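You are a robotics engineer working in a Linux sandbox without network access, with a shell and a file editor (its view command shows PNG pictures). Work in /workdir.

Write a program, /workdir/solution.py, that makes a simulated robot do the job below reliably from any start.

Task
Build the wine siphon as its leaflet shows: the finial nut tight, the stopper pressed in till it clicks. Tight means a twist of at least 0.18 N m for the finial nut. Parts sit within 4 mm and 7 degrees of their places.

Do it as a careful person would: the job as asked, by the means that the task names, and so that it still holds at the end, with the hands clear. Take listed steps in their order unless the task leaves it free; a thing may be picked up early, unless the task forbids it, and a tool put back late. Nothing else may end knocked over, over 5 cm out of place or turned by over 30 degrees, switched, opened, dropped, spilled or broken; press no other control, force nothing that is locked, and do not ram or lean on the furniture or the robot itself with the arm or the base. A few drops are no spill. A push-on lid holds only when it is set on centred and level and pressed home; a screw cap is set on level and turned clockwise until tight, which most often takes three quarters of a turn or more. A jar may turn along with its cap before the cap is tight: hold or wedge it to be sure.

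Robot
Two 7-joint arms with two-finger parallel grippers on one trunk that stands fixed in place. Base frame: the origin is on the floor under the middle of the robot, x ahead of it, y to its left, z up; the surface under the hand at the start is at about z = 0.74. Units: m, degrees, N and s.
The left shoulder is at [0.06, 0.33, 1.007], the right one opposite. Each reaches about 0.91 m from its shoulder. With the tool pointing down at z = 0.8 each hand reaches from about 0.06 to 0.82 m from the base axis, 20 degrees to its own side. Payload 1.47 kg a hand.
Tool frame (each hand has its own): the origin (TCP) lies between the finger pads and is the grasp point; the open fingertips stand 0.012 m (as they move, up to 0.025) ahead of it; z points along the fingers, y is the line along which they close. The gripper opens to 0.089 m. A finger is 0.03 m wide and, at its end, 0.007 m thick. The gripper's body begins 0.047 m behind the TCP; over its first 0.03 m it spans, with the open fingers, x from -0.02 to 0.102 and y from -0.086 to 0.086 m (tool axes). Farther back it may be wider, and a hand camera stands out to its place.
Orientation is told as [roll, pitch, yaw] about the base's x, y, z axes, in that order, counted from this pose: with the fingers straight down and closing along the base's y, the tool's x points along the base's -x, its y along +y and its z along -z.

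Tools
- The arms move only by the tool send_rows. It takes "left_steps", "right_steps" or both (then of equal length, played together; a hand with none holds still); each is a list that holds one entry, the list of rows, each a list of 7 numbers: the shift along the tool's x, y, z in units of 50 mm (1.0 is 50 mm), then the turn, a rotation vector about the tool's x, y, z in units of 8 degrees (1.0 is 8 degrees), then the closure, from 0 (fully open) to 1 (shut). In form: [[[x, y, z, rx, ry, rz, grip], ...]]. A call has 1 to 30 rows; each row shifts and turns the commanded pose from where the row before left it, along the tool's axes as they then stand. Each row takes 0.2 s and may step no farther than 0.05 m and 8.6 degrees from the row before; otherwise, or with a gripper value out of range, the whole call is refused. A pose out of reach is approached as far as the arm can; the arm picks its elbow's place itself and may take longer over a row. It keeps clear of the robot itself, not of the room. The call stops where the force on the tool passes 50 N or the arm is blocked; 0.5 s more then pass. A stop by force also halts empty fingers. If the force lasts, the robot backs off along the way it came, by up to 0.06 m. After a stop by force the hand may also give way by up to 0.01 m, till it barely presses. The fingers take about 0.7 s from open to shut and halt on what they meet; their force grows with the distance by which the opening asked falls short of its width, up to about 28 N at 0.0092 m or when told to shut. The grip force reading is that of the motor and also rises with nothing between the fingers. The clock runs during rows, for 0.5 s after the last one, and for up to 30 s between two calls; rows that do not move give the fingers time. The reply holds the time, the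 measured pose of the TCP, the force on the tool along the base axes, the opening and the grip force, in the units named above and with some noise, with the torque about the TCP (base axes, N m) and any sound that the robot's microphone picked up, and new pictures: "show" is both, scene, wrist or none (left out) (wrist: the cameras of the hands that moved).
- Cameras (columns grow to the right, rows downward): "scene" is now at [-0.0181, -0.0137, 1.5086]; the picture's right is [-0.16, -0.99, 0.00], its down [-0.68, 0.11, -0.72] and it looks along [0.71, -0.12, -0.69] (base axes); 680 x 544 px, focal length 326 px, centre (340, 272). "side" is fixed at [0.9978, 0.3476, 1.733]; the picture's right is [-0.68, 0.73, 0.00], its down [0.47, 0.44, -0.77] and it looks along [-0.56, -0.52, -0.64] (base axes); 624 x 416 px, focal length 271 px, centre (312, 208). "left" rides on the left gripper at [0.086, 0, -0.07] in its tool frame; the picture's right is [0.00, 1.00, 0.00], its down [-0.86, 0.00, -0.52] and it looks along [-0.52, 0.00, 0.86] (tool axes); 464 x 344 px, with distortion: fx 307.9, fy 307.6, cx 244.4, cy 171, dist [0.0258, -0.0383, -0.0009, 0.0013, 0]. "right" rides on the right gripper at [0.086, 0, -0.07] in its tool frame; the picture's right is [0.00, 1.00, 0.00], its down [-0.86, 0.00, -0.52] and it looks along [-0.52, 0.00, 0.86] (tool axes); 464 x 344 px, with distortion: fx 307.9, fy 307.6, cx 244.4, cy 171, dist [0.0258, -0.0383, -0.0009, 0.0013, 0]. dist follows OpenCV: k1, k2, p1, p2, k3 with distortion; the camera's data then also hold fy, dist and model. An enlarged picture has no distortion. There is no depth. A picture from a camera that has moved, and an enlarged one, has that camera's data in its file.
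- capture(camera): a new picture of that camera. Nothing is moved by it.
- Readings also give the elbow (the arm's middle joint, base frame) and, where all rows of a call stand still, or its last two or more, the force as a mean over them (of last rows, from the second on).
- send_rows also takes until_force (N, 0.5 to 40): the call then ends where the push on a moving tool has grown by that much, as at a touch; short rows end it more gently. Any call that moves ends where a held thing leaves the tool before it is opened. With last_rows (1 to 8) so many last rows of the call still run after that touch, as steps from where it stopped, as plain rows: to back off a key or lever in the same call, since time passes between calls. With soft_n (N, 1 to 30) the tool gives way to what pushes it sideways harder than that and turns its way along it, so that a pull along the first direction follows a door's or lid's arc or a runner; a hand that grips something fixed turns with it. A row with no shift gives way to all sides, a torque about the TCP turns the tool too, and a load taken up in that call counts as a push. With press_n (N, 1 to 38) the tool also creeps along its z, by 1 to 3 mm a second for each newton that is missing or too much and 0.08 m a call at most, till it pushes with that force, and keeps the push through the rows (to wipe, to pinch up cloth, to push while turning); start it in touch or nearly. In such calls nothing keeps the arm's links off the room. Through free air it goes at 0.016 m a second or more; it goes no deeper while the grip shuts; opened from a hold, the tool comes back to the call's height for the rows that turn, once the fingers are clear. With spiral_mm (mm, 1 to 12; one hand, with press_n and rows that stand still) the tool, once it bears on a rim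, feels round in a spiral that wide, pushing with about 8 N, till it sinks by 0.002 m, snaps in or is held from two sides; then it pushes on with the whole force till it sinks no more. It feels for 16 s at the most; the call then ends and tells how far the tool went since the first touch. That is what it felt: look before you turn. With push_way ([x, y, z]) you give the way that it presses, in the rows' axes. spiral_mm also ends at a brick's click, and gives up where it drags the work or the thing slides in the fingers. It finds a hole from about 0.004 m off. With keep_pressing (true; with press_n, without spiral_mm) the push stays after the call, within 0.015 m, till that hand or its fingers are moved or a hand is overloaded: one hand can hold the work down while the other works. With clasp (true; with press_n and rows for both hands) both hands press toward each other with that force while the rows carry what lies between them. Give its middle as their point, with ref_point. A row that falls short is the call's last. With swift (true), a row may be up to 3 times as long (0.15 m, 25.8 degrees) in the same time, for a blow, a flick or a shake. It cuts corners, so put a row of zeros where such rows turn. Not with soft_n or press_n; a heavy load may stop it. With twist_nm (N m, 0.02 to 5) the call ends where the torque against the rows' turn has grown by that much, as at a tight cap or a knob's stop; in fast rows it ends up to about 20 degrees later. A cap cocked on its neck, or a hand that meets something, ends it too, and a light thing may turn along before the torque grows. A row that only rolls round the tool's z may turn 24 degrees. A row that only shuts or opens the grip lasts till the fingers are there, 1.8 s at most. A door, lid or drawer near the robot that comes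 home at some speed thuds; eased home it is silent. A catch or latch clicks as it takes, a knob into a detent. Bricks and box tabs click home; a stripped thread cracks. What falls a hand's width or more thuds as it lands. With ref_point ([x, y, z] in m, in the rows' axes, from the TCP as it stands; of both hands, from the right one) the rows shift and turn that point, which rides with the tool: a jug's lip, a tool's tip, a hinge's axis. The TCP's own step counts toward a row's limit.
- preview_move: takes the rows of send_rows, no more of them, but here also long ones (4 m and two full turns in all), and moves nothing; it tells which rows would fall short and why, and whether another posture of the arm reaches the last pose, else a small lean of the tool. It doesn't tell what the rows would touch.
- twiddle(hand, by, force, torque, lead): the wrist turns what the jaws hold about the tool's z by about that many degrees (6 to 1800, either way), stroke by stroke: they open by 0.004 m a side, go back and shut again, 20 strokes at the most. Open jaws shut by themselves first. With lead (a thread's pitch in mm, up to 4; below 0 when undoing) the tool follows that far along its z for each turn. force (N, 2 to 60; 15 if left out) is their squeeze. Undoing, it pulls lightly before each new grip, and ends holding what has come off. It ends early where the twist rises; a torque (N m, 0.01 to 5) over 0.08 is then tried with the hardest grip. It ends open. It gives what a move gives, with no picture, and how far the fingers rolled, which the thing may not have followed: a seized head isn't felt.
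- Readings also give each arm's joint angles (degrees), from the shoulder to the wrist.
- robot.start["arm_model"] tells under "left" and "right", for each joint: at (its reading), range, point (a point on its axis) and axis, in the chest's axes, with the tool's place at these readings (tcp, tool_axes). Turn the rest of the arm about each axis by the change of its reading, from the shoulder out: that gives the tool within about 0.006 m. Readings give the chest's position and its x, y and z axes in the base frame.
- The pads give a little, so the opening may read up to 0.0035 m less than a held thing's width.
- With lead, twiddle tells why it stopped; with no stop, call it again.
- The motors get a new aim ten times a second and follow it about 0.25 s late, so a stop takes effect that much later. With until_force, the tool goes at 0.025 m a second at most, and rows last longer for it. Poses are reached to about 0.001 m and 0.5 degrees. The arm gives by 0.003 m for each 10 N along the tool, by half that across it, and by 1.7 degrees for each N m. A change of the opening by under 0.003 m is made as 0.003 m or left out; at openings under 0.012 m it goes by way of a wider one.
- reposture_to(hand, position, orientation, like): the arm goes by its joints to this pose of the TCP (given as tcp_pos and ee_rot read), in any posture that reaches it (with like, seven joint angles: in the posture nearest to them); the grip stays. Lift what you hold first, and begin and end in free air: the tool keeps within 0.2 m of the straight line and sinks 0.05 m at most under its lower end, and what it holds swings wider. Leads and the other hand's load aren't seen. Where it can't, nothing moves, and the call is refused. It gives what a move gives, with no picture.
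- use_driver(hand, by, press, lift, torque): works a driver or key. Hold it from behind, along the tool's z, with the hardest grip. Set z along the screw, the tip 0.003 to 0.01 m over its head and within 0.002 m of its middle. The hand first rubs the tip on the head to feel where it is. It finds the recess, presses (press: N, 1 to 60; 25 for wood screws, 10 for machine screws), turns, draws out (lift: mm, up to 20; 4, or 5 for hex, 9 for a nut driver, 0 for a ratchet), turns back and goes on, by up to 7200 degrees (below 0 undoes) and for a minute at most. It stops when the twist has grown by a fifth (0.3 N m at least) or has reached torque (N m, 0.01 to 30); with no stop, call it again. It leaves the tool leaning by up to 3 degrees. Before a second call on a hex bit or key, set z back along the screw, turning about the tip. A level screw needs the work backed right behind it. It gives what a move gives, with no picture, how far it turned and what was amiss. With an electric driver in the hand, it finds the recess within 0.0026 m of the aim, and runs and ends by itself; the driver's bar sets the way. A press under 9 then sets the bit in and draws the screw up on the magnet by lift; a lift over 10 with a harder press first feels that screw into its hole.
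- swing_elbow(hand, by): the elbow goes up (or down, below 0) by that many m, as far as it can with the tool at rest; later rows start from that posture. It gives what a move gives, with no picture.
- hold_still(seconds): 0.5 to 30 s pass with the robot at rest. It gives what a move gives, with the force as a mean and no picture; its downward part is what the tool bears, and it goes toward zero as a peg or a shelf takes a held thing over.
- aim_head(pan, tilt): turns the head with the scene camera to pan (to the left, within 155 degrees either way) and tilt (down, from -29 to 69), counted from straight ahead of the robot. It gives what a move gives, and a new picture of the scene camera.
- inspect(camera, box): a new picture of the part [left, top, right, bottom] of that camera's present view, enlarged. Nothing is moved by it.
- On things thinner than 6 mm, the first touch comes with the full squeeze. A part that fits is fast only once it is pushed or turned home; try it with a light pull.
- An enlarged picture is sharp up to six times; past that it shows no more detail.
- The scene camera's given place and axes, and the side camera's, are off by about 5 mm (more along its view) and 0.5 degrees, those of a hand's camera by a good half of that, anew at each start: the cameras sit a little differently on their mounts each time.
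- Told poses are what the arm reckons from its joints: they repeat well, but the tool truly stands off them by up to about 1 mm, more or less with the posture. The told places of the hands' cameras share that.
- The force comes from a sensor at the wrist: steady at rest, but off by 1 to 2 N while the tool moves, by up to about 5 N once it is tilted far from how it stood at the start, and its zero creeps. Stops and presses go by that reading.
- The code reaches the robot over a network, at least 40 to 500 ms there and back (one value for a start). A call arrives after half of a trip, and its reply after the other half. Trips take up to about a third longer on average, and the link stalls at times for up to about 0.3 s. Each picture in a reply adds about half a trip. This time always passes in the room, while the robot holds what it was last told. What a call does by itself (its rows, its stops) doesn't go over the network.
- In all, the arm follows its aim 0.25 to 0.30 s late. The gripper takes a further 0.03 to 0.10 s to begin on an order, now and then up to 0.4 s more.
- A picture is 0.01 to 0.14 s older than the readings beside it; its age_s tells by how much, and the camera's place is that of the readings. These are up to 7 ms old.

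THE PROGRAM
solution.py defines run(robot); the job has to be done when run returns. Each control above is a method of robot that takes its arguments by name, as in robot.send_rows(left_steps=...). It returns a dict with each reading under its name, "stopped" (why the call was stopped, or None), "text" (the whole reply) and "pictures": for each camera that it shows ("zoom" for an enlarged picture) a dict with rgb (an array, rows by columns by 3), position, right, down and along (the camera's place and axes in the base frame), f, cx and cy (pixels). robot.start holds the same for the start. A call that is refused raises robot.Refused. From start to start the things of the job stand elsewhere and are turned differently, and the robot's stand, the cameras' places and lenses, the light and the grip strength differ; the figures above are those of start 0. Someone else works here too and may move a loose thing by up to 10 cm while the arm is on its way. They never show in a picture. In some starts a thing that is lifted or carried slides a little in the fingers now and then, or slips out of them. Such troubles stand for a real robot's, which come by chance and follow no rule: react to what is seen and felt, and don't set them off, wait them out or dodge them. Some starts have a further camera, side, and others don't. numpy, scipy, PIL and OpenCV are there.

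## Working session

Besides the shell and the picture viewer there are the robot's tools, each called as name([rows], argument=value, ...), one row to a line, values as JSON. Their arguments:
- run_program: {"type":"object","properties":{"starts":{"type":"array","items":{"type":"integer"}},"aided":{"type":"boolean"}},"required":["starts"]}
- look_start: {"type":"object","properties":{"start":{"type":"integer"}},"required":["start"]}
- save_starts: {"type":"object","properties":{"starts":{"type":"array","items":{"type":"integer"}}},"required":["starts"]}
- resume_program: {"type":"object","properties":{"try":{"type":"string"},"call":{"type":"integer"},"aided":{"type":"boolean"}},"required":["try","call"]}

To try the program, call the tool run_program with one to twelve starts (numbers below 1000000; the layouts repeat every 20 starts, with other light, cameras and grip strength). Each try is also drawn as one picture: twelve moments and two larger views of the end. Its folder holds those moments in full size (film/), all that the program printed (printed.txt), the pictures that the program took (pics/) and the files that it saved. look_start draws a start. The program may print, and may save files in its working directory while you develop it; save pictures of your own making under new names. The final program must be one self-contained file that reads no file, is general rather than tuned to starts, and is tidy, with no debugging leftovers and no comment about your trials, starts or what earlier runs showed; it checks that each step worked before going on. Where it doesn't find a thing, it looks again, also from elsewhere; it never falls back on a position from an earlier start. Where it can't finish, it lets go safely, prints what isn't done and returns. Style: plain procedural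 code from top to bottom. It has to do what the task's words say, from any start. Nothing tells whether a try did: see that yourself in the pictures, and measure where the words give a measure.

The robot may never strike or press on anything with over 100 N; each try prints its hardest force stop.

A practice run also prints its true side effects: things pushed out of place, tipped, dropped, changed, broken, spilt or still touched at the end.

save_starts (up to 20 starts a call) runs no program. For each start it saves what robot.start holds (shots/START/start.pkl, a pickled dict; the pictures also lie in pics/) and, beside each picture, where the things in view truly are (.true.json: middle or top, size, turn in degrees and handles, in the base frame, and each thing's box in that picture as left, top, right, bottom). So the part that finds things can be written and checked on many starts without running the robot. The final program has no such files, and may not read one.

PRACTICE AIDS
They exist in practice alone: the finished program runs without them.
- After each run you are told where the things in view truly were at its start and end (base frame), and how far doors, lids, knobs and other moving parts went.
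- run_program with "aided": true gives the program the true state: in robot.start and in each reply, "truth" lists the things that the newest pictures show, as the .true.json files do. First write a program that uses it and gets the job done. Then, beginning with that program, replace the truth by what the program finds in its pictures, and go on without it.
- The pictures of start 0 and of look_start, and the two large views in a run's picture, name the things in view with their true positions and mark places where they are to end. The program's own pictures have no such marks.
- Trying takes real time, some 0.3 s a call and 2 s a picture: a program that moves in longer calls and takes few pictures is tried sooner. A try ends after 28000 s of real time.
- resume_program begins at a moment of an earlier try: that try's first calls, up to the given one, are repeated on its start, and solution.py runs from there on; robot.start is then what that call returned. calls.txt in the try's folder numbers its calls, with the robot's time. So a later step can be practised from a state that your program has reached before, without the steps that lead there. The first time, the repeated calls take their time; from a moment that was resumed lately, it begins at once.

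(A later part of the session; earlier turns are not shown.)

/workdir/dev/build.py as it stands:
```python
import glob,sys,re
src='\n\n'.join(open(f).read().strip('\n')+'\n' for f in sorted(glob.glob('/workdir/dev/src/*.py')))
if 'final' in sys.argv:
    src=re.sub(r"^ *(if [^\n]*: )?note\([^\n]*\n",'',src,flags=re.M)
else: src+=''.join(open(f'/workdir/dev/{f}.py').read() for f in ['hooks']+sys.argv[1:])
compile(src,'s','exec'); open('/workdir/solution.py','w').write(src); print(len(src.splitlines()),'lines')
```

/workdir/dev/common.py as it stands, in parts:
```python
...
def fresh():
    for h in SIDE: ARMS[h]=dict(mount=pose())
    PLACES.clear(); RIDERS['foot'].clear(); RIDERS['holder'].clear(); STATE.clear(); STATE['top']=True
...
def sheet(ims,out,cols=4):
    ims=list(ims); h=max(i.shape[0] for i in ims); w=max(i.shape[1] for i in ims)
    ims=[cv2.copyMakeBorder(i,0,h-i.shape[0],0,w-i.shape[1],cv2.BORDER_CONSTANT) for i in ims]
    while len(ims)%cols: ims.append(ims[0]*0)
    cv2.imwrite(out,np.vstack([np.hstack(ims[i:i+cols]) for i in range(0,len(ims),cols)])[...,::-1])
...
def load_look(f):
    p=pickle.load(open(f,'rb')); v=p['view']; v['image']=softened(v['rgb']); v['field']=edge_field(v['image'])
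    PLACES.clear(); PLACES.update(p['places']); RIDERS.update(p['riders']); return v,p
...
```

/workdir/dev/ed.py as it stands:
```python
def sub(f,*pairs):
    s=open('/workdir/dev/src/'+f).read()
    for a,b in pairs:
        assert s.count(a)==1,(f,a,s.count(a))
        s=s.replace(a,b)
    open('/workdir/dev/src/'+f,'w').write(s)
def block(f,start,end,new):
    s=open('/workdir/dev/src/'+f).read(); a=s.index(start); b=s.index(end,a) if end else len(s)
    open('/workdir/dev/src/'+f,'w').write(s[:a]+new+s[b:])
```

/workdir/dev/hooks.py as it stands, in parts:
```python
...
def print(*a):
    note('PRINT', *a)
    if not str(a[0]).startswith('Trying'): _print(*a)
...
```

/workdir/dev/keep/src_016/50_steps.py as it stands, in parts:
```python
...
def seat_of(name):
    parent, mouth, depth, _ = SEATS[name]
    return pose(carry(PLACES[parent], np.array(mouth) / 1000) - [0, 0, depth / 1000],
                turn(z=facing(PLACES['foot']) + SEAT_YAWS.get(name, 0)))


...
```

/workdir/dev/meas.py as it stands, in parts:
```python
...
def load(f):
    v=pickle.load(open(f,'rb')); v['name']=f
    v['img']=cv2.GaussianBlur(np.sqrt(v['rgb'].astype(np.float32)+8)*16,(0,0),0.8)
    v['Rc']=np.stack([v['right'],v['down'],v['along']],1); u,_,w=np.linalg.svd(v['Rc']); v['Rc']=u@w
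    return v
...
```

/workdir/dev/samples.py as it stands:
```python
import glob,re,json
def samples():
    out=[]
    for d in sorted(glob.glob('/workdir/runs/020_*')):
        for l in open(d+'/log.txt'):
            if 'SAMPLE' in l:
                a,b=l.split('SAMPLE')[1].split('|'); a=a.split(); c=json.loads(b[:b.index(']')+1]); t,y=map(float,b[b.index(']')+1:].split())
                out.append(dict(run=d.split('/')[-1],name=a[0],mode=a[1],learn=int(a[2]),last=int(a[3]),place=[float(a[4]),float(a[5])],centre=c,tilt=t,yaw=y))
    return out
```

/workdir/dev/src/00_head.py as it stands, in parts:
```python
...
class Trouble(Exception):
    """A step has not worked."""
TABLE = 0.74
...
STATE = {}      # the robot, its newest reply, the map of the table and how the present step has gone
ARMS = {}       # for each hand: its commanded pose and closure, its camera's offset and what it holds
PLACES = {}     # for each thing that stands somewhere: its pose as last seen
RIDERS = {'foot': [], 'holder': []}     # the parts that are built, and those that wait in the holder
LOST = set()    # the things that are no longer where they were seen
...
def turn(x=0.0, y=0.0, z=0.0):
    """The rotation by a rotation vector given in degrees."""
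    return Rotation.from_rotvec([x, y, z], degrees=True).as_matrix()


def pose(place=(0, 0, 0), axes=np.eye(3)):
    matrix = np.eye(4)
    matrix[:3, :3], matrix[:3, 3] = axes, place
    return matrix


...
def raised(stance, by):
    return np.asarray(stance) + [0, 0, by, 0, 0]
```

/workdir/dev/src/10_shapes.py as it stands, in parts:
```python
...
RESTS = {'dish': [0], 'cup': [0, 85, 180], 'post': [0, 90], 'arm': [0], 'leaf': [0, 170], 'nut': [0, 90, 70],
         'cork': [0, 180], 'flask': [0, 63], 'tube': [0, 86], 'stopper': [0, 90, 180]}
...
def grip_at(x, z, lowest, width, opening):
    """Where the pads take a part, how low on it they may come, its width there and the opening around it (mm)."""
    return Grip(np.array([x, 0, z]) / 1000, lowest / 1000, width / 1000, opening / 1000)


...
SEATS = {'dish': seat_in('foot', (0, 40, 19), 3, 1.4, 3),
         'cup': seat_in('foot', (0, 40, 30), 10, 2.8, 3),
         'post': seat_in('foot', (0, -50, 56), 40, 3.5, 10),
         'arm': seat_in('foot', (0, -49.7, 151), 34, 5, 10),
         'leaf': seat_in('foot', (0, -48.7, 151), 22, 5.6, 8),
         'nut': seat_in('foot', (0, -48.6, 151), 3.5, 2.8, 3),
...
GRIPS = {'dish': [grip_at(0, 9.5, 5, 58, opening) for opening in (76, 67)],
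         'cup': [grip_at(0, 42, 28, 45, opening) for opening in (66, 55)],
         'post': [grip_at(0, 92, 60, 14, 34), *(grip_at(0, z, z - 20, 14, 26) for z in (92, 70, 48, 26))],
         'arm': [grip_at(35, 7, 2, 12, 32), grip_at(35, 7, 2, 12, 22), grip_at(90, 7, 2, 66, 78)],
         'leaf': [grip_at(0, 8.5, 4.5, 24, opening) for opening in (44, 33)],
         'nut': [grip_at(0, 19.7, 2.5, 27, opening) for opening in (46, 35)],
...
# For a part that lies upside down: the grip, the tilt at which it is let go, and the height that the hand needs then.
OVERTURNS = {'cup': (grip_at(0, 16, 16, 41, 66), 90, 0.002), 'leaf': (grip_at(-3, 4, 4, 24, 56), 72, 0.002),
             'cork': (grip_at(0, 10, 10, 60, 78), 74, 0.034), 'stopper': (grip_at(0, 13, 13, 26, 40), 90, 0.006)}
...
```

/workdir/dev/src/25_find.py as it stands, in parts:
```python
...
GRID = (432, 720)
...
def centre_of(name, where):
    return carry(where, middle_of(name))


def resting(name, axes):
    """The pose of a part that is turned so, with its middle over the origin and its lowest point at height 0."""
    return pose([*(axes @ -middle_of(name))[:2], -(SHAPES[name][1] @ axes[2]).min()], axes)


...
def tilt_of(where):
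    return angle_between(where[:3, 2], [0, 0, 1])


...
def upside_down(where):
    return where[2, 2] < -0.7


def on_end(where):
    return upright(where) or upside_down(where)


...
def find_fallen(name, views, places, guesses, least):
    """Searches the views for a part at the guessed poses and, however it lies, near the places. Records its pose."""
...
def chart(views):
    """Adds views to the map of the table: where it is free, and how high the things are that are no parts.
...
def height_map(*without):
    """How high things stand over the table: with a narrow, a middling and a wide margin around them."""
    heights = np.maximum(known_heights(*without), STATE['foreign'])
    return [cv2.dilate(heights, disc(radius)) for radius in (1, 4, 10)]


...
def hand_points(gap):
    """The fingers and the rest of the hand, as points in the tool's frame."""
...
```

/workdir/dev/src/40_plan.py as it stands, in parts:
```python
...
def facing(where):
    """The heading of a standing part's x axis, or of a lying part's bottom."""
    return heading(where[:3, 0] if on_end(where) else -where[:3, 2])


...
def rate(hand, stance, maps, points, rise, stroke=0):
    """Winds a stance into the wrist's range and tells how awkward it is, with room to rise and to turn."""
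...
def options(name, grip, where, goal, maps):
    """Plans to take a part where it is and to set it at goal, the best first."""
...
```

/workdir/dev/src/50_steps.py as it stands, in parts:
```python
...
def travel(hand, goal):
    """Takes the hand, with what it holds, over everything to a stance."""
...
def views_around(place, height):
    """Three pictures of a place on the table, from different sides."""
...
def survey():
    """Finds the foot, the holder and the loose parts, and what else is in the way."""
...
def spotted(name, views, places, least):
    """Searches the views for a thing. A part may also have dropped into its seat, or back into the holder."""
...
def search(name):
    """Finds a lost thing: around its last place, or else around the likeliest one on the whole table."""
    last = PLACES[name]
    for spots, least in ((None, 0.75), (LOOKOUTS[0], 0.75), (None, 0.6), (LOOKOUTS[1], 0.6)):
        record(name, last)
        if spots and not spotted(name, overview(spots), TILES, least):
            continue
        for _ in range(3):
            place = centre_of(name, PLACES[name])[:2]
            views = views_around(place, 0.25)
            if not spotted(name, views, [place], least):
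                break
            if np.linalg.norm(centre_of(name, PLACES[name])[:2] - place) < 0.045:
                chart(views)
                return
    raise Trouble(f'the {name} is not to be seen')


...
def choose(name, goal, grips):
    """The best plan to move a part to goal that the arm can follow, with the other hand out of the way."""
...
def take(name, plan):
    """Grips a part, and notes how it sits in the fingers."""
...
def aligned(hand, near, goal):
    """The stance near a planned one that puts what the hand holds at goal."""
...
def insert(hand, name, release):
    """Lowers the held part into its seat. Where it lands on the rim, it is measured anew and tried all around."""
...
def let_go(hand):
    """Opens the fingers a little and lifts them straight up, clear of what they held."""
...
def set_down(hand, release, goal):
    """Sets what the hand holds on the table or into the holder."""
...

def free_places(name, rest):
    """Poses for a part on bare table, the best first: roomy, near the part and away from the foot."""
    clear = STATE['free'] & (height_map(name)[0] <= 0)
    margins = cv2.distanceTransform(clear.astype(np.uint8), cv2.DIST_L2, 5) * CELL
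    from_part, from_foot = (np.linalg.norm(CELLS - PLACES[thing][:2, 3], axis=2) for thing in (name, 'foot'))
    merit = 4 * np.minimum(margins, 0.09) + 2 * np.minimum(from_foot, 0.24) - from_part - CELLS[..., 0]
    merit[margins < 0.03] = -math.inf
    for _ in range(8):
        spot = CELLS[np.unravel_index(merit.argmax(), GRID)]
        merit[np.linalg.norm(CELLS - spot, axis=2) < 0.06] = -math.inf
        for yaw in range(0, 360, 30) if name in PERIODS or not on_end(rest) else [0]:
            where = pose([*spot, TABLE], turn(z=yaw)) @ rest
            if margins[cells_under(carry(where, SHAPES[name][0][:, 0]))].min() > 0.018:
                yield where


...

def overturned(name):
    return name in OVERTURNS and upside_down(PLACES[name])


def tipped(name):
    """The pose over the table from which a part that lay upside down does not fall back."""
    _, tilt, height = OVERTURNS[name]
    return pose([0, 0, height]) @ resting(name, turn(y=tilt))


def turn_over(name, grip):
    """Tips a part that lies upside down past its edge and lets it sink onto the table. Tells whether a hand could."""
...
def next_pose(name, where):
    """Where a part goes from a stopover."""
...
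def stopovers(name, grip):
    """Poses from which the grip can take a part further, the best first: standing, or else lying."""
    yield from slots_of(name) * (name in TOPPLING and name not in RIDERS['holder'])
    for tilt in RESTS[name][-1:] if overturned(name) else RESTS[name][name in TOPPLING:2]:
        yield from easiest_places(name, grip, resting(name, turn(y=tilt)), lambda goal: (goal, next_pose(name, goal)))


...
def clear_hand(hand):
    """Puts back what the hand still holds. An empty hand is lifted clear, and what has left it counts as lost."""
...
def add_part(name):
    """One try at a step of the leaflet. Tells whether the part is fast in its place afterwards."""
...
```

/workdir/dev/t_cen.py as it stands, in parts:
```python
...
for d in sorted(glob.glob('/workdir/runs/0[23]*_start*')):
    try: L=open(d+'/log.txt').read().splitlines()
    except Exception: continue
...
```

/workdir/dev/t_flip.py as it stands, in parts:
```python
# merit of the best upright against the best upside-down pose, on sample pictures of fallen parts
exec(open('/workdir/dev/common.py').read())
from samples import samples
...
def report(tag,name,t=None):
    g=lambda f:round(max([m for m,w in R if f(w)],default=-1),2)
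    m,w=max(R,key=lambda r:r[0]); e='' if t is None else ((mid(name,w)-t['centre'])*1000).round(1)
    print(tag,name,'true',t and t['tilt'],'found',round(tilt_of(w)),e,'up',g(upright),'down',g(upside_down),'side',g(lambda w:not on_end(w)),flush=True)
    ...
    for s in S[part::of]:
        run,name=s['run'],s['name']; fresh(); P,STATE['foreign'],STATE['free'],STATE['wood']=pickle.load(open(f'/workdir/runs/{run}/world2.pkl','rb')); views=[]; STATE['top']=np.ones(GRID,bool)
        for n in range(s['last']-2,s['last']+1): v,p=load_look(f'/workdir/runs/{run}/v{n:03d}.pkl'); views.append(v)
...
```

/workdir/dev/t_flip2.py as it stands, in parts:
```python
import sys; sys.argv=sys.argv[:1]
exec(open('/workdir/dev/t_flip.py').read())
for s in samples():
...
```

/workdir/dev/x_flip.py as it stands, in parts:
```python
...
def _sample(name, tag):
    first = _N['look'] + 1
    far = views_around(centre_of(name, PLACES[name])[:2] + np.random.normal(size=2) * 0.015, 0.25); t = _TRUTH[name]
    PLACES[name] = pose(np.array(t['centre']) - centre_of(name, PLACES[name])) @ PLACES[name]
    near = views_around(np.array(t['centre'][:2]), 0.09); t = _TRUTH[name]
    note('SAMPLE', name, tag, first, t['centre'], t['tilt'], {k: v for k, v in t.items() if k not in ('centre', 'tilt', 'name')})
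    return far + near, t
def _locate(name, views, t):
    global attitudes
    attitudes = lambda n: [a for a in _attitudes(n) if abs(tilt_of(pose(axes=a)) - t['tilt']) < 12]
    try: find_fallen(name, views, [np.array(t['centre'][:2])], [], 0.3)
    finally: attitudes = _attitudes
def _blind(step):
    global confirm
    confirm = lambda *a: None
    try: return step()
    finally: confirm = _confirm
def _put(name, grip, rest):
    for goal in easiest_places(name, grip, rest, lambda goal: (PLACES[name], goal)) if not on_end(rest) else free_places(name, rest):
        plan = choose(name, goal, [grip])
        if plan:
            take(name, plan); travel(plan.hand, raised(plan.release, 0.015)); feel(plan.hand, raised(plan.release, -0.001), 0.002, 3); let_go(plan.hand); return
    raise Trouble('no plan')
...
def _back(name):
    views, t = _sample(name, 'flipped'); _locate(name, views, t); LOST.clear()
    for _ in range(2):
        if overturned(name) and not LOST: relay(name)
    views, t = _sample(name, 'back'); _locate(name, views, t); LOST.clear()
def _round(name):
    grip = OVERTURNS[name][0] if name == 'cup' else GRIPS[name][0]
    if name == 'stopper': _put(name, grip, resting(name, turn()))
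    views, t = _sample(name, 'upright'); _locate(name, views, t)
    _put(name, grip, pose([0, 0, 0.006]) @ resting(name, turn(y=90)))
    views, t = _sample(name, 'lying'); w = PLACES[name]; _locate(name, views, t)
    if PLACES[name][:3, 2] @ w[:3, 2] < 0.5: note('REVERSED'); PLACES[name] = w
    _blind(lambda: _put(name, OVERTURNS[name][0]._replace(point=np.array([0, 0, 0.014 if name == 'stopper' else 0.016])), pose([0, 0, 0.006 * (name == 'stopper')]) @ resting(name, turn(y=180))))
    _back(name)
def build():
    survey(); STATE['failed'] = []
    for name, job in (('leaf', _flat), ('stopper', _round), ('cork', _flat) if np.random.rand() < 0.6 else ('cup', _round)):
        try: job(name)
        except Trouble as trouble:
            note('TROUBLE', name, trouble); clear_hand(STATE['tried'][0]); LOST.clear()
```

```bash
cd /workdir/dev; cat > t_flip4.py <<'E'
import sys; ARGS=sys.argv[1:]; sys.argv=sys.argv[:1]
exec(open('/workdir/dev/t_flip.py').read())
import re
def flips(pattern='043'):
    for d in sorted(glob.glob('/workdir/runs/04[3-9]_start6*')):
        for l in open(d+'/log.txt'):
            m=re.search(r'SAMPLE (\w+) (\w+) (\d+)',l)
            if m: yield d,m[1],m[2],int(m[3])
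def load_sample(d,first,ks):
    fresh(); P,STATE['foreign'],STATE['free'],STATE['wood']=pickle.load(open(d+'/world2.pkl','rb')); STATE['top']=np.ones(GRID,bool)
    views=[load_look(f'{d}/v{first+k:03d}.pkl')[0] for k in ks]; p=pickle.load(open(f'{d}/v{first+5:03d}.pkl','rb'))
    return views,p['truth']
if ARGS:
  part,of=int(ARGS[0]),int(ARGS[1])
  for d,name,tag,first in [s for s in flips() if s[1] in ARGS[2:]][part::of]:
    for label,ks in (('far ',(0,1,2)),('near',(3,4,5))):
        views,T=load_sample(d,first,ks); t=T[name]
        find_fallen(name,views,[np.array(t['centre'][:2])],[],0.75); report(f'{d[-3:]}_{first:02d} {label}',name,t)
E
export OMP_NUM_THREADS=1 OPENBLAS_NUM_THREADS=1; (python3 t_flip4.py 0 2 leaf > /tmp/f0.txt 2>&1 & python3 t_flip4.py 1 2 leaf > /tmp/f1.txt 2>&1; wait); cat /tmp/f0.txt /tmp/f1.txt | sort -k5,5 -k2,2
cat > /tmp/v.py <<'E'
import sys; sys.path.insert(0,'/workdir/dev')
exec(open('/workdir/dev/t_flip4.py').read())
ims=[]
for d,name,tag,first in list(flips())[:2]+list(flips())[6:7]:
    views,T=load_sample(d,first,(3,4,5)); ims+=[cv2.resize(v['rgb'],(464,344)) for v in views]
sheet(ims,'/tmp/a.png',3)
E
python3 /tmp/v.py
```

```text
600_09 far  leaf true 0 found 0 [-0.7 -0.2  2.4] up 1.49 down 1.38 side -1
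600_25 far  leaf true 0 found 0 [-0.2 -0.1  2.5] up 1.5 down 1.4 side -1
601_09 far  leaf true 0 found 0 [-0.9  0.   0.2] up 1.48 down 1.37 side -1
601_25 far  leaf true 0 found 0 [-0.6 -0.2  0.1] up 1.51 down 1.42 side -1
602_09 far  leaf true 0 found 0 [ 0.5 -0.6  0.1] up 1.54 down 1.43 side -1
602_28 far  leaf true 0 found 0 [-0.4 -1.1  3.1] up 1.56 down 1.4 side -1
603_09 far  leaf true 0 found 170 [-1.2  0.2 -2.4] up 1.21 down 1.25 side -1
603_17 far  leaf true 0 found 0 [-1.   1.2  0.2] up 0.97 down 0.91 side -1
603_23 far  leaf true 0 found 0 [-0.2  1.   0.2] up 1.14 down 0.99 side -1
600_09 near leaf true 0 found 0 [-0.3  0.   0.2] up 1.46 down 1.06 side -1
600_25 near leaf true 0 found 0 [-0.1 -0.1  0.1] up 1.53 down 1.13 side -1
601_09 near leaf true 0 found 1 [-0.9 -0.1  0.4] up 1.48 down 1.06 side -1
601_25 near leaf true 0 found 0 [-0.6 -0.1  0.2] up 1.48 down 1.09 side -1
602_09 near leaf true 0 found 0 [ 0.3 -0.1  0.1] up 1.49 down 1.07 side -1
602_28 near leaf true 0 found 0 [-0.8 -0.8  0.1] up 1.51 down 1.05 side -1
603_09 near leaf true 0 found 0 [-0.1  0.4  0.1] up 1.48 down 1.12 side -1
603_17 near leaf true 0 found 0 [0.  0.5 0.1] up 1.39 down 0.9 side -1
603_23 near leaf true 0 found 0 [0.  0.6 0.2] up 1.34 down 0.91 side -1
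600_17 far  leaf true 170 found 170 [-0.1 -0.4  1.9] up 1.39 down 1.52 side -1
601_17 far  leaf true 170 found 170 [-0.3 -0.  -0.3] up 1.39 down 1.48 side -1
602_20 far  leaf true 170 found 170 [ 0.5 -0.8 -0.3] up 1.4 down 1.52 side -1
600_17 near leaf true 170 found 170 [-0.   0.  -0.3] up 1.03 down 1.47 side -1
601_17 near leaf true 170 found 170 [-0.5 -0.  -0.3] up 1.0 down 1.37 side -1
602_20 near leaf true 170 found 170 [ 0.2 -0.5 -0.3] up 0.99 down 1.45 side -1
```

View /tmp/a.png

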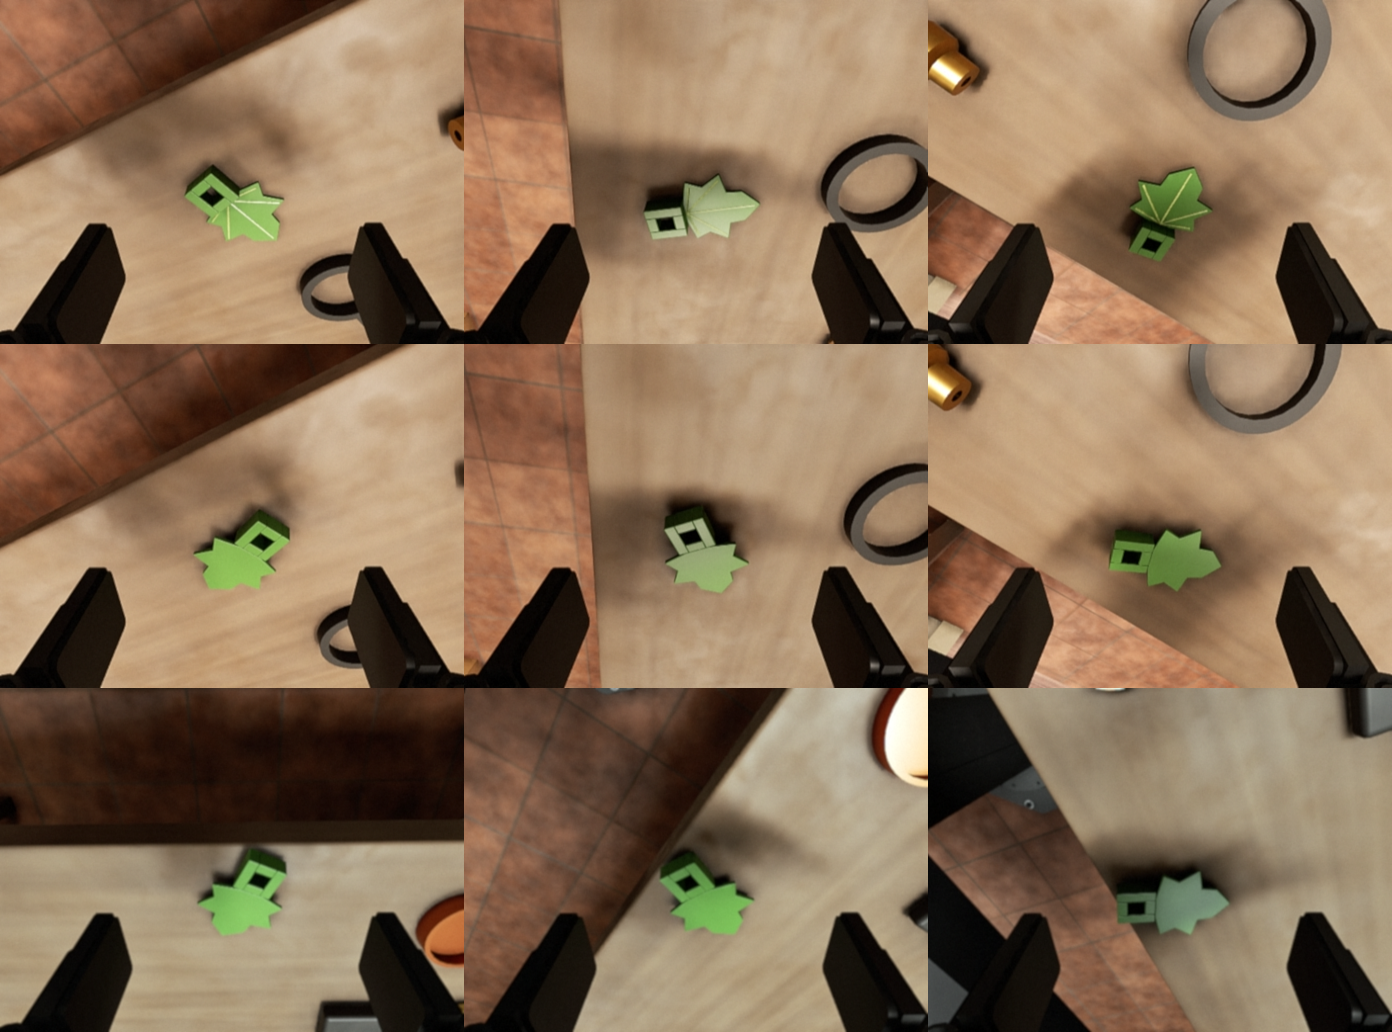

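```bash
cd /workdir/dev; python3 - <<'E'
from ed import *
sub('50_steps.py',
("""    merit[margins < 0.03] = -math.inf
""","""    merit[margins < 0.03] = -math.inf
    needed = 0.035 if overturned(name) and not on_end(rest) else 0.018
"""),
("[0][:, 0]))].min() > 0.018:","[0][:, 0]))].min() > needed:"),
("""def overturned(name):
    return name in OVERTURNS and upside_down(PLACES[name])


""",""),
("def free_places(name, rest):","""def overturned(name):
    return name in OVERTURNS and upside_down(PLACES[name])


def free_places(name, rest):"""))
s=open('x_flip.py').read()
a=s.index('def _round')
s=s[:a]+'''def _round(name):
    grip = OVERTURNS[name][0]
    if name == 'stopper': _put(name, GRIPS[name][0], resting(name, turn()))
    views, t = _sample(name, 'upright')
    PLACES[name] = pose([*t['centre'][:2], TABLE]) @ resting(name, turn(y=180))
    if not _blind(lambda: turn_over(name, grip)): raise Trouble('no turn')
    c = centre_of(name, PLACES[name]); w = PLACES[name] = pose(c) @ pose(axes=turn(z=180)) @ pose(-c) @ PLACES[name]; LOST.clear()
    views, t = _sample(name, 'lying'); _locate(name, views[3:], t)
    if PLACES[name][:3, 2] @ w[:3, 2] < 0: note('REVERSED'); PLACES[name] = pose(t['centre']) @ pose(axes=turn(z=180)) @ pose(-np.array(t['centre'])) @ PLACES[name]
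    _blind(lambda: _put(name, grip._replace(point=np.array([0, 0, 0.014 if name == 'stopper' else 0.016])), pose([0, 0, 0.004 * (name == 'stopper')]) @ resting(name, turn(y=180))))
    _back(name)
def _shift(name, goal):
    plan = choose(name, goal, GRIPS[name][:1]); take(name, plan); set_down(plan.hand, plan.release, goal)
def build():
    survey(); STATE['failed'] = []
    for name in ('dish', 'post'):
        if add_part(name): RIDERS['foot'].append(name)
    goal = pose([0, 0, 0.004]) @ seat_of('dish')
    _shift('tube', next(free_places('tube', resting('tube', turn())))) if 0 else None
    try:
        plan = choose('tube', goal, GRIPS['tube'][:1]); take('tube', plan); set_down(plan.hand, plan.release, goal)
    except Trouble as trouble: note('TROUBLE tube', trouble); clear_hand(STATE['tried'][0]); LOST.clear()
    for name, job in (('stopper', _round), ('cork', _flat) if np.random.rand() < 0.6 else ('cup', _round)):
        try: job(name)
        except Trouble as trouble:
            note('TROUBLE', name, trouble); clear_hand(STATE['tried'][0]); LOST.clear()
'''
s=s.replace("    _shift('tube', next(free_places('tube', resting('tube', turn())))) if 0 else None\n","")
open('x_flip.py','w').write(s)
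E
cat > t_over3.py <<'E'
exec(open('/workdir/dev/common.py').read())
def note(*a): pass
seen=set()
for f in sorted(glob.glob('/workdir/runs/0[2-4]*/world2.pkl'))[::-1]:
    k=int(f.split('start')[1].split('/')[0])%20
    if k in seen: continue
    seen.add(k); out=[]
    for name in OVERTURNS:
        fresh(); P,STATE['foreign'],STATE['free'],STATE['wood']=pickle.load(open(f,'rb')); PLACES.update(P); STATE['failed']=[]
        RIDERS['foot'][:]=list(SEATS)[:list(SEATS).index(name)]
        for n in RIDERS['foot']: PLACES[n]=seat_of(n)
        PLACES[name]=pose([*P[name][:2,3],TABLE])@resting(name,turn(y=RESTS[name][-1]))
        g=list(free_places(name,tipped(name))); maps=height_map(name)
        ok=sum(bool(options(name,OVERTURNS[name][0],next_pose(name,x)@np.linalg.inv(tipped(name))@resting(name,turn(y=RESTS[name][-1])) if 0 else pose([*centre_of(name,x)[:2],TABLE],turn(z=facing(x)+180))@resting(name,turn(y=RESTS[name][-1])),x,maps)) for x in g[:24:2])
        out.append((name,len(g),ok))
    print(k,out,flush=True)
E
python3 lint.py; timeout 500 python3 t_over3.py; python3 build.py x_flip
```

```text
unused top ['run']
3 [('cup', 72, 8), ('leaf', 96, 0), ('cork', 96, 7), ('stopper', 84, 6)]
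2 [('cup', 64, 3), ('leaf', 96, 3), ('cork', 96, 6), ('stopper', 96, 6)]
1 [('cup', 68, 5), ('leaf', 96, 7), ('cork', 96, 6), ('stopper', 92, 6)]
0 [('cup', 72, 6), ('leaf', 96, 9), ('cork', 96, 7), ('stopper', 72, 8)]
5 [('cup', 55, 5), ('leaf', 72, 1), ('cork', 96, 6), ('stopper', 72, 6)]
15 [('cup', 86, 4), ('leaf', 96, 4), ('cork', 96, 7), ('stopper', 84, 6)]
13 [('cup', 60, 6), ('leaf', 84, 5), ('cork', 96, 8), ('stopper', 96, 7)]
4 [('cup', 72, 6), ('leaf', 96, 7), ('cork', 96, 7), ('stopper', 72, 8)]
6 [('cup', 84, 6), ('leaf', 96, 5), ('cork', 96, 5), ('stopper', 72, 7)]
19 [('cup', 96, 4), ('leaf', 96, 7), ('cork', 96, 5), ('stopper', 84, 4)]
18 [('cup', 0, 0), ('leaf', 52, 3), ('cork', 96, 6), ('stopper', 86, 3)]
17 [('cup', 53, 8), ('leaf', 90, 1), ('cork', 96, 6), ('stopper', 84, 5)]
16 [('cup', 53, 7), ('leaf', 72, 1), ('cork', 96, 6), ('stopper', 72, 5)]
14 [('cup', 72, 6), ('leaf', 96, 4), ('cork', 96, 6), ('stopper', 72, 5)]
10 [('cup', 55, 4), ('leaf', 84, 4), ('cork', 96, 5), ('stopper', 72, 5)]
9 [('cup', 72, 5), ('leaf', 82, 6), ('cork', 96, 7), ('stopper', 72, 5)]
7 [('cup', 60, 5), ('leaf', 96, 2), ('cork', 84, 7), ('stopper', 72, 4)]
12 [('cup', 72, 6), ('leaf', 84, 5), ('cork', 96, 5), ('stopper', 94, 6)]
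11 [('cup', 72, 5), ('leaf', 84, 1), ('cork', 96, 6), ('stopper', 82, 7)]
8 [('cup', 72, 7), ('leaf', 84, 0), ('cork', 96, 9), ('stopper', 96, 7)]
2022 lines
```

run_program(starts=[604,605,606,607], aided=true)

```text
start 604: the program ran to its end; ended at 262 s after 110 calls; force stops 0; side effects: none; picture: runs/044_start604/film.png
truly, at the start (base frame, m): copper drip dish middle [0.415, 0.24, 0.747], turned -102.0 degrees; stoneware tasting cup middle [0.458, 0.054, 0.764], turned -5.0 degrees; square iron post middle [0.54, 0.121, 0.813], turned -90.0 degrees; ring arm middle [0.59, -0.491, 0.746], turned -57.0 degrees; iron vine leaf middle [0.365, -0.385, 0.746], turned 93.0 degrees; cork ring middle [0.496, -0.28, 0.749], turned -49.0 degrees; siphon flask middle [0.541, 0.296, 0.823], turned 90.0 degrees; ice tube middle [0.54, 0.216, 0.786], turned 90.0 degrees; finial nut middle [0.488, -0.411, 0.753], turned -80.0 degrees; tube stopper middle [0.54, 0.169, 0.757], turned 90.0 degrees; parts holder middle [0.54, 0.213, 0.768], turned -90.0 degrees; tap leaflet middle [0.711, 0.13, 0.873], turned 90.0 degrees; siphon foot middle [0.53, -0.09, 0.768], turned -90.0 degrees
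truly, at the end (base frame, m): copper drip dish middle [0.531, -0.051, 0.763], turned -117.0 degrees; stoneware tasting cup middle [0.458, 0.054, 0.764], turned -5.0 degrees; square iron post middle [0.53, -0.14, 0.824], turned -90.0 degrees; ring arm middle [0.59, -0.491, 0.746], turned -57.0 degrees; iron vine leaf middle [0.365, -0.385, 0.746], turned 93.0 degrees; cork ring middle [0.496, -0.28, 0.749], turned -49.0 degrees; siphon flask middle [0.541, 0.296, 0.823], turned 90.0 degrees; ice tube middle [0.538, 0.003, 0.77], turned -153.0 degrees; finial nut middle [0.488, -0.411, 0.753], turned -80.0 degrees; tube stopper middle [0.541, 0.169, 0.757], turned 90.0 degrees; siphon foot middle [0.53, -0.09, 0.768], turned -90.0 degrees; siphon leaflet middle [0.796, -0.33, 0.873], turned -90.0 degrees; basket pin middle [0.585, -0.62, 0.769], turned 90.0 degrees; pin block middle [0.585, -0.645, 0.751], turned 90.0 degrees; parts holder middle [0.541, 0.213, 0.768], turned -90.0 degrees; tap bonnet middle [0.93, -0.18, 0.772], turned 90.0 degrees
CRASH ~~~~~~~~~~~~~~~~~~~~~~~~~~~~~~~~~~~~~~~~^^^
IndexError: list index out of range

start 605: the program ran to its end; ended at 103 s after 36 calls; force stops 0; side effects: none; picture: runs/044_start605/film.png
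truly, at the start (base frame, m): copper drip dish middle [0.537, 0.154, 0.747], turned -25.0 degrees; stoneware tasting cup middle [0.534, 0.268, 0.764], turned 179.0 degrees; square iron post middle [0.698, 0.052, 0.813], turned -89.0 degrees; ring arm middle [0.615, -0.289, 0.746], turned -84.0 degrees; iron vine leaf middle [0.571, 0.061, 0.746], turned 166.0 degrees; cork ring middle [0.582, -0.523, 0.749], turned 50.0 degrees; siphon flask middle [0.695, 0.227, 0.823], turned 91.0 degrees; ice tube middle [0.696, 0.147, 0.786], turned 91.0 degrees; finial nut middle [0.548, -0.398, 0.753], turned -71.0 degrees; tube stopper middle [0.697, 0.1, 0.757], turned 91.0 degrees; parts holder middle [0.696, 0.144, 0.768], turned -89.0 degrees; siphon foot middle [0.68, -0.09, 0.768], turned -90.0 degrees; tap leaflet middle [0.861, 0.13, 0.873], turned 90.0 degrees
truly, at the end (base frame, m): copper drip dish middle [0.572, 0.107, 0.749], turned -26.0 degrees; stoneware tasting cup middle [0.534, 0.268, 0.764], turned 179.0 degrees; square iron post middle [0.698, 0.052, 0.813], turned -89.0 degrees; ring arm middle [0.615, -0.289, 0.746], turned -84.0 degrees; iron vine leaf middle [0.571, 0.061, 0.746], turned 166.0 degrees; cork ring middle [0.582, -0.523, 0.749], turned 50.0 degrees; siphon flask middle [0.695, 0.227, 0.823], turned 91.0 degrees; ice tube middle [0.696, 0.147, 0.786], turned 91.0 degrees; finial nut middle [0.548, -0.398, 0.753], turned -71.0 degrees; tube stopper middle [0.697, 0.1, 0.757], turned 91.0 degrees
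Giving up, as the right hand was stopped: stopped in row 8 (right hand): the held thing left the tool; the commanded pose is now the measured one.
Not done: dish, cup, post, arm, leaf, nut, cork, flask, tube, stopper.

start 606: the program ran to its end; ended at 286 s after 123 calls; force stops 0; side effects: none; picture: runs/044_start606/film.png
truly, at the start (base frame, m): copper drip dish middle [0.564, -0.093, 0.747], turned 139.0 degrees; stoneware tasting cup middle [0.546, 0.088, 0.764], turned -152.0 degrees; square iron post middle [0.665, 0.106, 0.813], turned -98.0 degrees; ring arm middle [0.71, -0.474, 0.746], turned -24.0 degrees; iron vine leaf middle [0.587, -0.281, 0.746], turned 91.0 degrees; cork ring middle [0.741, -0.278, 0.749], turned -59.0 degrees; siphon flask middle [0.688, 0.279, 0.823], turned 82.0 degrees; ice tube middle [0.678, 0.2, 0.786], turned 82.0 degrees; finial nut middle [0.645, -0.379, 0.753], turned 23.0 degrees; siphon foot middle [0.68, -0.09, 0.768], turned -90.0 degrees
truly, at the end (base frame, m): copper drip dish middle [0.681, -0.05, 0.763], turned 138.0 degrees; stoneware tasting cup middle [0.547, 0.088, 0.764], turned -151.0 degrees; square iron post middle [0.68, -0.14, 0.824], turned -90.0 degrees; ring arm middle [0.71, -0.474, 0.746], turned -24.0 degrees; iron vine leaf middle [0.587, -0.281, 0.746], turned 91.0 degrees; cork ring middle [0.741, -0.278, 0.749], turned -59.0 degrees; siphon flask middle [0.689, 0.279, 0.823], turned 82.0 degrees; ice tube middle [0.68, -0.049, 0.801], turned 30.0 degrees; finial nut middle [0.645, -0.379, 0.753], turned 23.0 degrees
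Not done: cup, arm, leaf, nut, cork, flask, tube, stopper.

start 607: the program ran to its end; ended at 232 s after 103 calls; force stops 0; side effects: none; picture: runs/044_start607/film.png
truly, at the start (base frame, m): copper drip dish middle [0.364, 0.183, 0.747], turned 178.0 degrees; stoneware tasting cup middle [0.373, 0.431, 0.764], turned -46.0 degrees; square iron post middle [0.488, 0.257, 0.813], turned -85.0 degrees; ring arm middle [0.478, -0.161, 0.746], turned -114.0 degrees; iron vine leaf middle [0.368, -0.336, 0.746], turned 34.0 degrees; cork ring middle [0.336, -0.033, 0.749], turned -18.0 degrees; siphon flask middle [0.472, 0.431, 0.823], turned 95.0 degrees; ice tube middle [0.479, 0.351, 0.786], turned 95.0 degrees; finial nut middle [0.369, -0.219, 0.753], turned 63.0 degrees; tube stopper middle [0.484, 0.304, 0.757], turned 95.0 degrees; siphon leaflet middle [0.681, -0.188, 0.873], turned -89.0 degrees; siphon foot middle [0.48, 0.06, 0.768], turned -90.0 degrees; parts holder middle [0.479, 0.349, 0.768], turned -85.0 degrees; tap leaflet middle [0.661, 0.28, 0.873], turned 90.0 degrees; basket pin middle [0.535, -0.47, 0.769], turned 90.0 degrees
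truly, at the end (base frame, m): copper drip dish middle [0.48, 0.1, 0.763], turned 178.0 degrees; stoneware tasting cup middle [0.373, 0.431, 0.764], turned -46.0 degrees; square iron post middle [0.48, 0.01, 0.824], turned -90.0 degrees; ring arm middle [0.478, -0.161, 0.746], turned -114.0 degrees; iron vine leaf middle [0.368, -0.336, 0.746], turned 34.0 degrees; cork ring middle [0.336, -0.033, 0.749], turned -18.0 degrees; siphon flask middle [0.472, 0.431, 0.823], turned 95.0 degrees; ice tube middle [0.479, 0.099, 0.801], turned 60.0 degrees; finial nut middle [0.369, -0.219, 0.753], turned 63.0 degrees; tube stopper middle [0.484, 0.305, 0.757], turned 95.0 degrees; siphon foot middle [0.48, 0.06, 0.768], turned -90.0 degrees; parts holder middle [0.48, 0.349, 0.768], turned -85.0 degrees; siphon leaflet middle [0.681, -0.188, 0.873], turned -89.0 degrees; tap leaflet middle [0.661, 0.28, 0.873], turned 90.0 degrees
CRASH ~~~~~~~~~~~~~~~~~~~~~~~~~~~~~~~~~~~~~~~~^^^
IndexError: list index out of range
```

```bash
cd /workdir; cp dev/keep/final_034.py solution.py; for s in 604 605 606 607; do echo == $s; grep -E "SAMPLE|TROUBLE|plan|gripped|MOVE|REVERSED|fallen|STOP|HEARD|drag|Error|preview" runs/044_start$s/log.txt | tail -n +5 | sed -E "s/\{'size.*yaw/yaw/; s/, 'foot_top.*//" | cut -c1-170; done
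```

```text
== 604
 171.7 L18 plan tube left [ 0.54   0.215  0.833 74.799  0.   ] [ 0.529 -0.05   0.848 45.187  0.   ] [ 0.   0.  11.2] [0.    0.    0.077] 0.048
 188.8 L20 gripped tube 0.0317 [-0.8 -0.2 -1.  -0.1 -0.1] [  2.  15.  12. 122.  -5.  44. -88.] [0.19 0.32 1.28]
 207.7 L21 plan stopper left [ 0.54   0.169  0.775 89.546  0.   ] [ 0.412  0.168  0.77  45.     0.   ] [ 0.   0.  11.7] [0.    0.    0.018] 0.04
 226.5 L23 gripped stopper 0.0314 [-0.8 -0.3  0.5 -0.2 -0.2] [  7.  24.  12. 120.  -8.  36. -66.] [0.23 0.3  1.25]
 226.5 L23 TROUBLE stopper the fingers closed to 31 mm on the stopper
 261.1 L29 SAMPLE cork upright 24 [0.496, -0.28, 0.749] 0 yaw': -49.0
 261.1 L29 MOVE FIRST
IndexError: list index out of range
IndexError: list index out of range
 261.1 L29 END real 319 {'send_rows': 196, 'inspect': 42, 'preview_move': 18, 'hold_still': 1, 'capture': 1} cpu 41
== 605
== 606
 163.9 L18 plan tube left [ 0.675  0.197  0.832 52.454 22.   ] [ 0.676 -0.05   0.847 -0.065 22.   ] [ 0.   0.  11.2] [0.    0.    0.077] 0.048
 181.1 L20 gripped tube 0.0312 [-0.4 -0.1 -0.7 -0.  -0. ] [  42.   38.  -29.   95.   -5.   43. -105.] [0.24 0.2  1.21]
 196.7 L21 plan stopper left [ 0.672  0.153  0.775 82.4    0.   ] [ 0.556  0.212  0.77  60.     0.   ] [ 0.   0.  11.7] [0.    0.    0.018] 0.04
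 211.7 L23 gripped stopper 0.0312 [-0.2 -0.6 -0.7  0.  -0. ] [ 30.  47. -19.  83.  18.  53. -92.] [0.28 0.22 1.17]
 211.7 L23 TROUBLE stopper the fingers closed to 31 mm on the stopper
 239.4 L29 SAMPLE cup upright 24 [0.546, 0.088, 0.764] 0 yaw': -152.0
 239.4 L29 plan cup left [  0.546   0.097   0.778  90.    -55.   ] [ 0.543  0.1    0.774 60.    33.   ] [ 0.   0.  10.5] [0.    0.    0.016] 0.066
 276.2 L31 gripped cup 0.0456 [-0.7 -0.3  0.3  0.2 -0.3] [  14.   33.   -6.  116.   79.   59. -143.] [0.26 0.29 1.22]
 276.2 L31 TROUBLE cup the fingers closed to 46 mm on the cup
 286.1 L31 END real 356 {'send_rows': 198, 'reposture_to': 6, 'inspect': 38, 'preview_move': 36, 'hold_still': 1, 'capture': 1} cpu 57
== 607
 145.2 L18 plan tube left [ 0.478  0.35   0.833 80.803  0.   ] [ 0.478  0.099  0.848 45.536  0.   ] [ 0.   0.  11.2] [0.    0.    0.077] 0.048
 165.4 L20 gripped tube 0.0316 [-0.1 -0.3  0.  -0.1 -0.2] [  14.    3.  -17.  138.    1.   39. -103.] [0.13 0.33 1.3 ]
 181.9 L21 plan stopper left [ 0.484  0.305  0.775 95.948  0.   ] [ 0.358  0.288  0.77  60.     0.   ] [ 0.   0.  11.7] [0.    0.    0.018] 0.04
 197.0 L23 gripped stopper 0.0312 [-0.8 -0.3  0.2 -0.2 -0.2] [ 14.  13. -10. 138.   4.  30. -84.] [0.17 0.31 1.28]
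 197.0 L23 TROUBLE stopper the fingers closed to 31 mm on the stopper
 231.4 L29 SAMPLE cork upright 24 [0.336, -0.033, 0.749] 0 yaw': -18.0
 231.4 L29 MOVE FIRST
IndexError: list index out of range
IndexError: list index out of range
 231.4 L29 END real 292 {'send_rows': 169, 'inspect': 43, 'preview_move': 18, 'capture': 2} cpu 43
```

```bash
cd /workdir/dev; python3 - <<'E'
from ed import *
sub('10_shapes.py',("(grip_at(0, 16, 16, 41, 66), 90, 0.002)","(grip_at(0, 16, 16, 43, 66), 90, 0.002)"))
sub('50_steps.py',
("""            if np.linalg.norm(centre_of(name, PLACES[name])[:2] - place) < 0.045:
                chart(views)
                return
""","""            found = centre_of(name, PLACES[name])
            if np.linalg.norm(found[:2] - place) < 0.045:
                chart(views)
                if name in OVERTURNS and found[2] < TABLE + 0.05:       # Only a close look tells which way up it is.
                    spotted(name, views_around(found[:2], 0.09), [found[:2]], least)
                return
"""))
E
cat > x_flip.py <<'E'

# ================================================================ parts put into known attitudes by the robot
_confirm, _add_part, _insert, _search = confirm, add_part, insert, search
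_FLIP = {n for n, p in (('cup', 0.35), ('leaf', 0.6), ('cork', 0.7)) if np.random.rand() < p}
_DROPS = {'stopper': 3, 'cup': 1 * ('cup' in _FLIP)}
def search(name):
    _search(name); t = _TRUTH.get(name)
    if t and name in OVERTURNS: note('SAMPLE', name, 'x', _N['look'] - 5, t['centre'], 'true tilt', t['tilt'], 'found', round(tilt_of(PLACES[name])), ((centre_of(name, PLACES[name]) - t['centre']) * 1000).round(1))
def _flip(name):
    global confirm
    w, keep = PLACES[name], OVERTURNS[name]
    PLACES[name] = pose([*centre_of(name, w)[:2], TABLE], turn(z=facing(w) + 180)) @ resting(name, turn(y=RESTS[name][-1]))
    OVERTURNS[name] = (keep[0]._replace(width=0.045) if name == 'cup' else keep[0], {'leaf': 66, 'cork': 70, 'cup': 90}[name], keep[2]); confirm = lambda *a: None
    try:
        if turn_over(name, OVERTURNS[name][0]): return True
        PLACES[name] = w
        if name == 'leaf':
            PLACES[name] = pose([*centre_of(name, w)[:2], TABLE], turn(z=facing(w) + 180)) @ resting(name, turn(y=170))
            goal = next(stopovers(name, keep[0])); PLACES[name] = w; confirm = _confirm
            w = pose([*centre_of(name, goal)[:2], TABLE], turn(z=facing(goal))) @ resting(name, turn())
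            plan = choose(name, w, GRIPS[name]); take(name, plan); set_down(plan.hand, plan.release, w); _FLIP.add(name)
        return True
    finally: OVERTURNS[name], confirm = keep, _confirm
def add_part(name):
    if name in _FLIP:
        _FLIP.remove(name); note('INJECT flip', name); _flip(name); return False
    return _add_part(name)
def insert(hand, name, release):
    if not _DROPS.get(name): return _insert(hand, name, release)
    _DROPS[name] -= 1
    maps, points, best = height_map(name), hand_points(ARMS[hand]['grip'].opening), []
    for tilt, lift in ((180, 0.001), (np.random.choice([-56, 56]), 0.02), (0, 0.02)):
        for rank, goal in enumerate(list(free_places(name, resting(name, turn())))[:4]):
            for yaw in range(0, 360, 30):
                st = aligned(hand, np.array([0, 0, 0, yaw, 0]), pose([*goal[:2, 3], TABLE], turn(z=yaw)) @ resting(name, turn(y=tilt)))
                for up in np.arange(lift, lift + 0.05, 0.003) if abs(st[4]) < 60 else ():
                    cost, s = rate(hand, raised(st, up), maps, points, 0.03)
                    if cost < math.inf: best.append((cost + 30 * up + 0.1 * rank + 0.2 * np.random.rand(), s)); break
        if best: break
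    note('INJECT drop', name, tilt); travel(hand, min(best, key=lambda b: b[0])[1]); LOST.add(name); let_go(hand)
    raise Trouble('an emulated slip')
E
python3 lint.py; python3 build.py x_flip
```

```text
unused top ['run']
1997 lines
```

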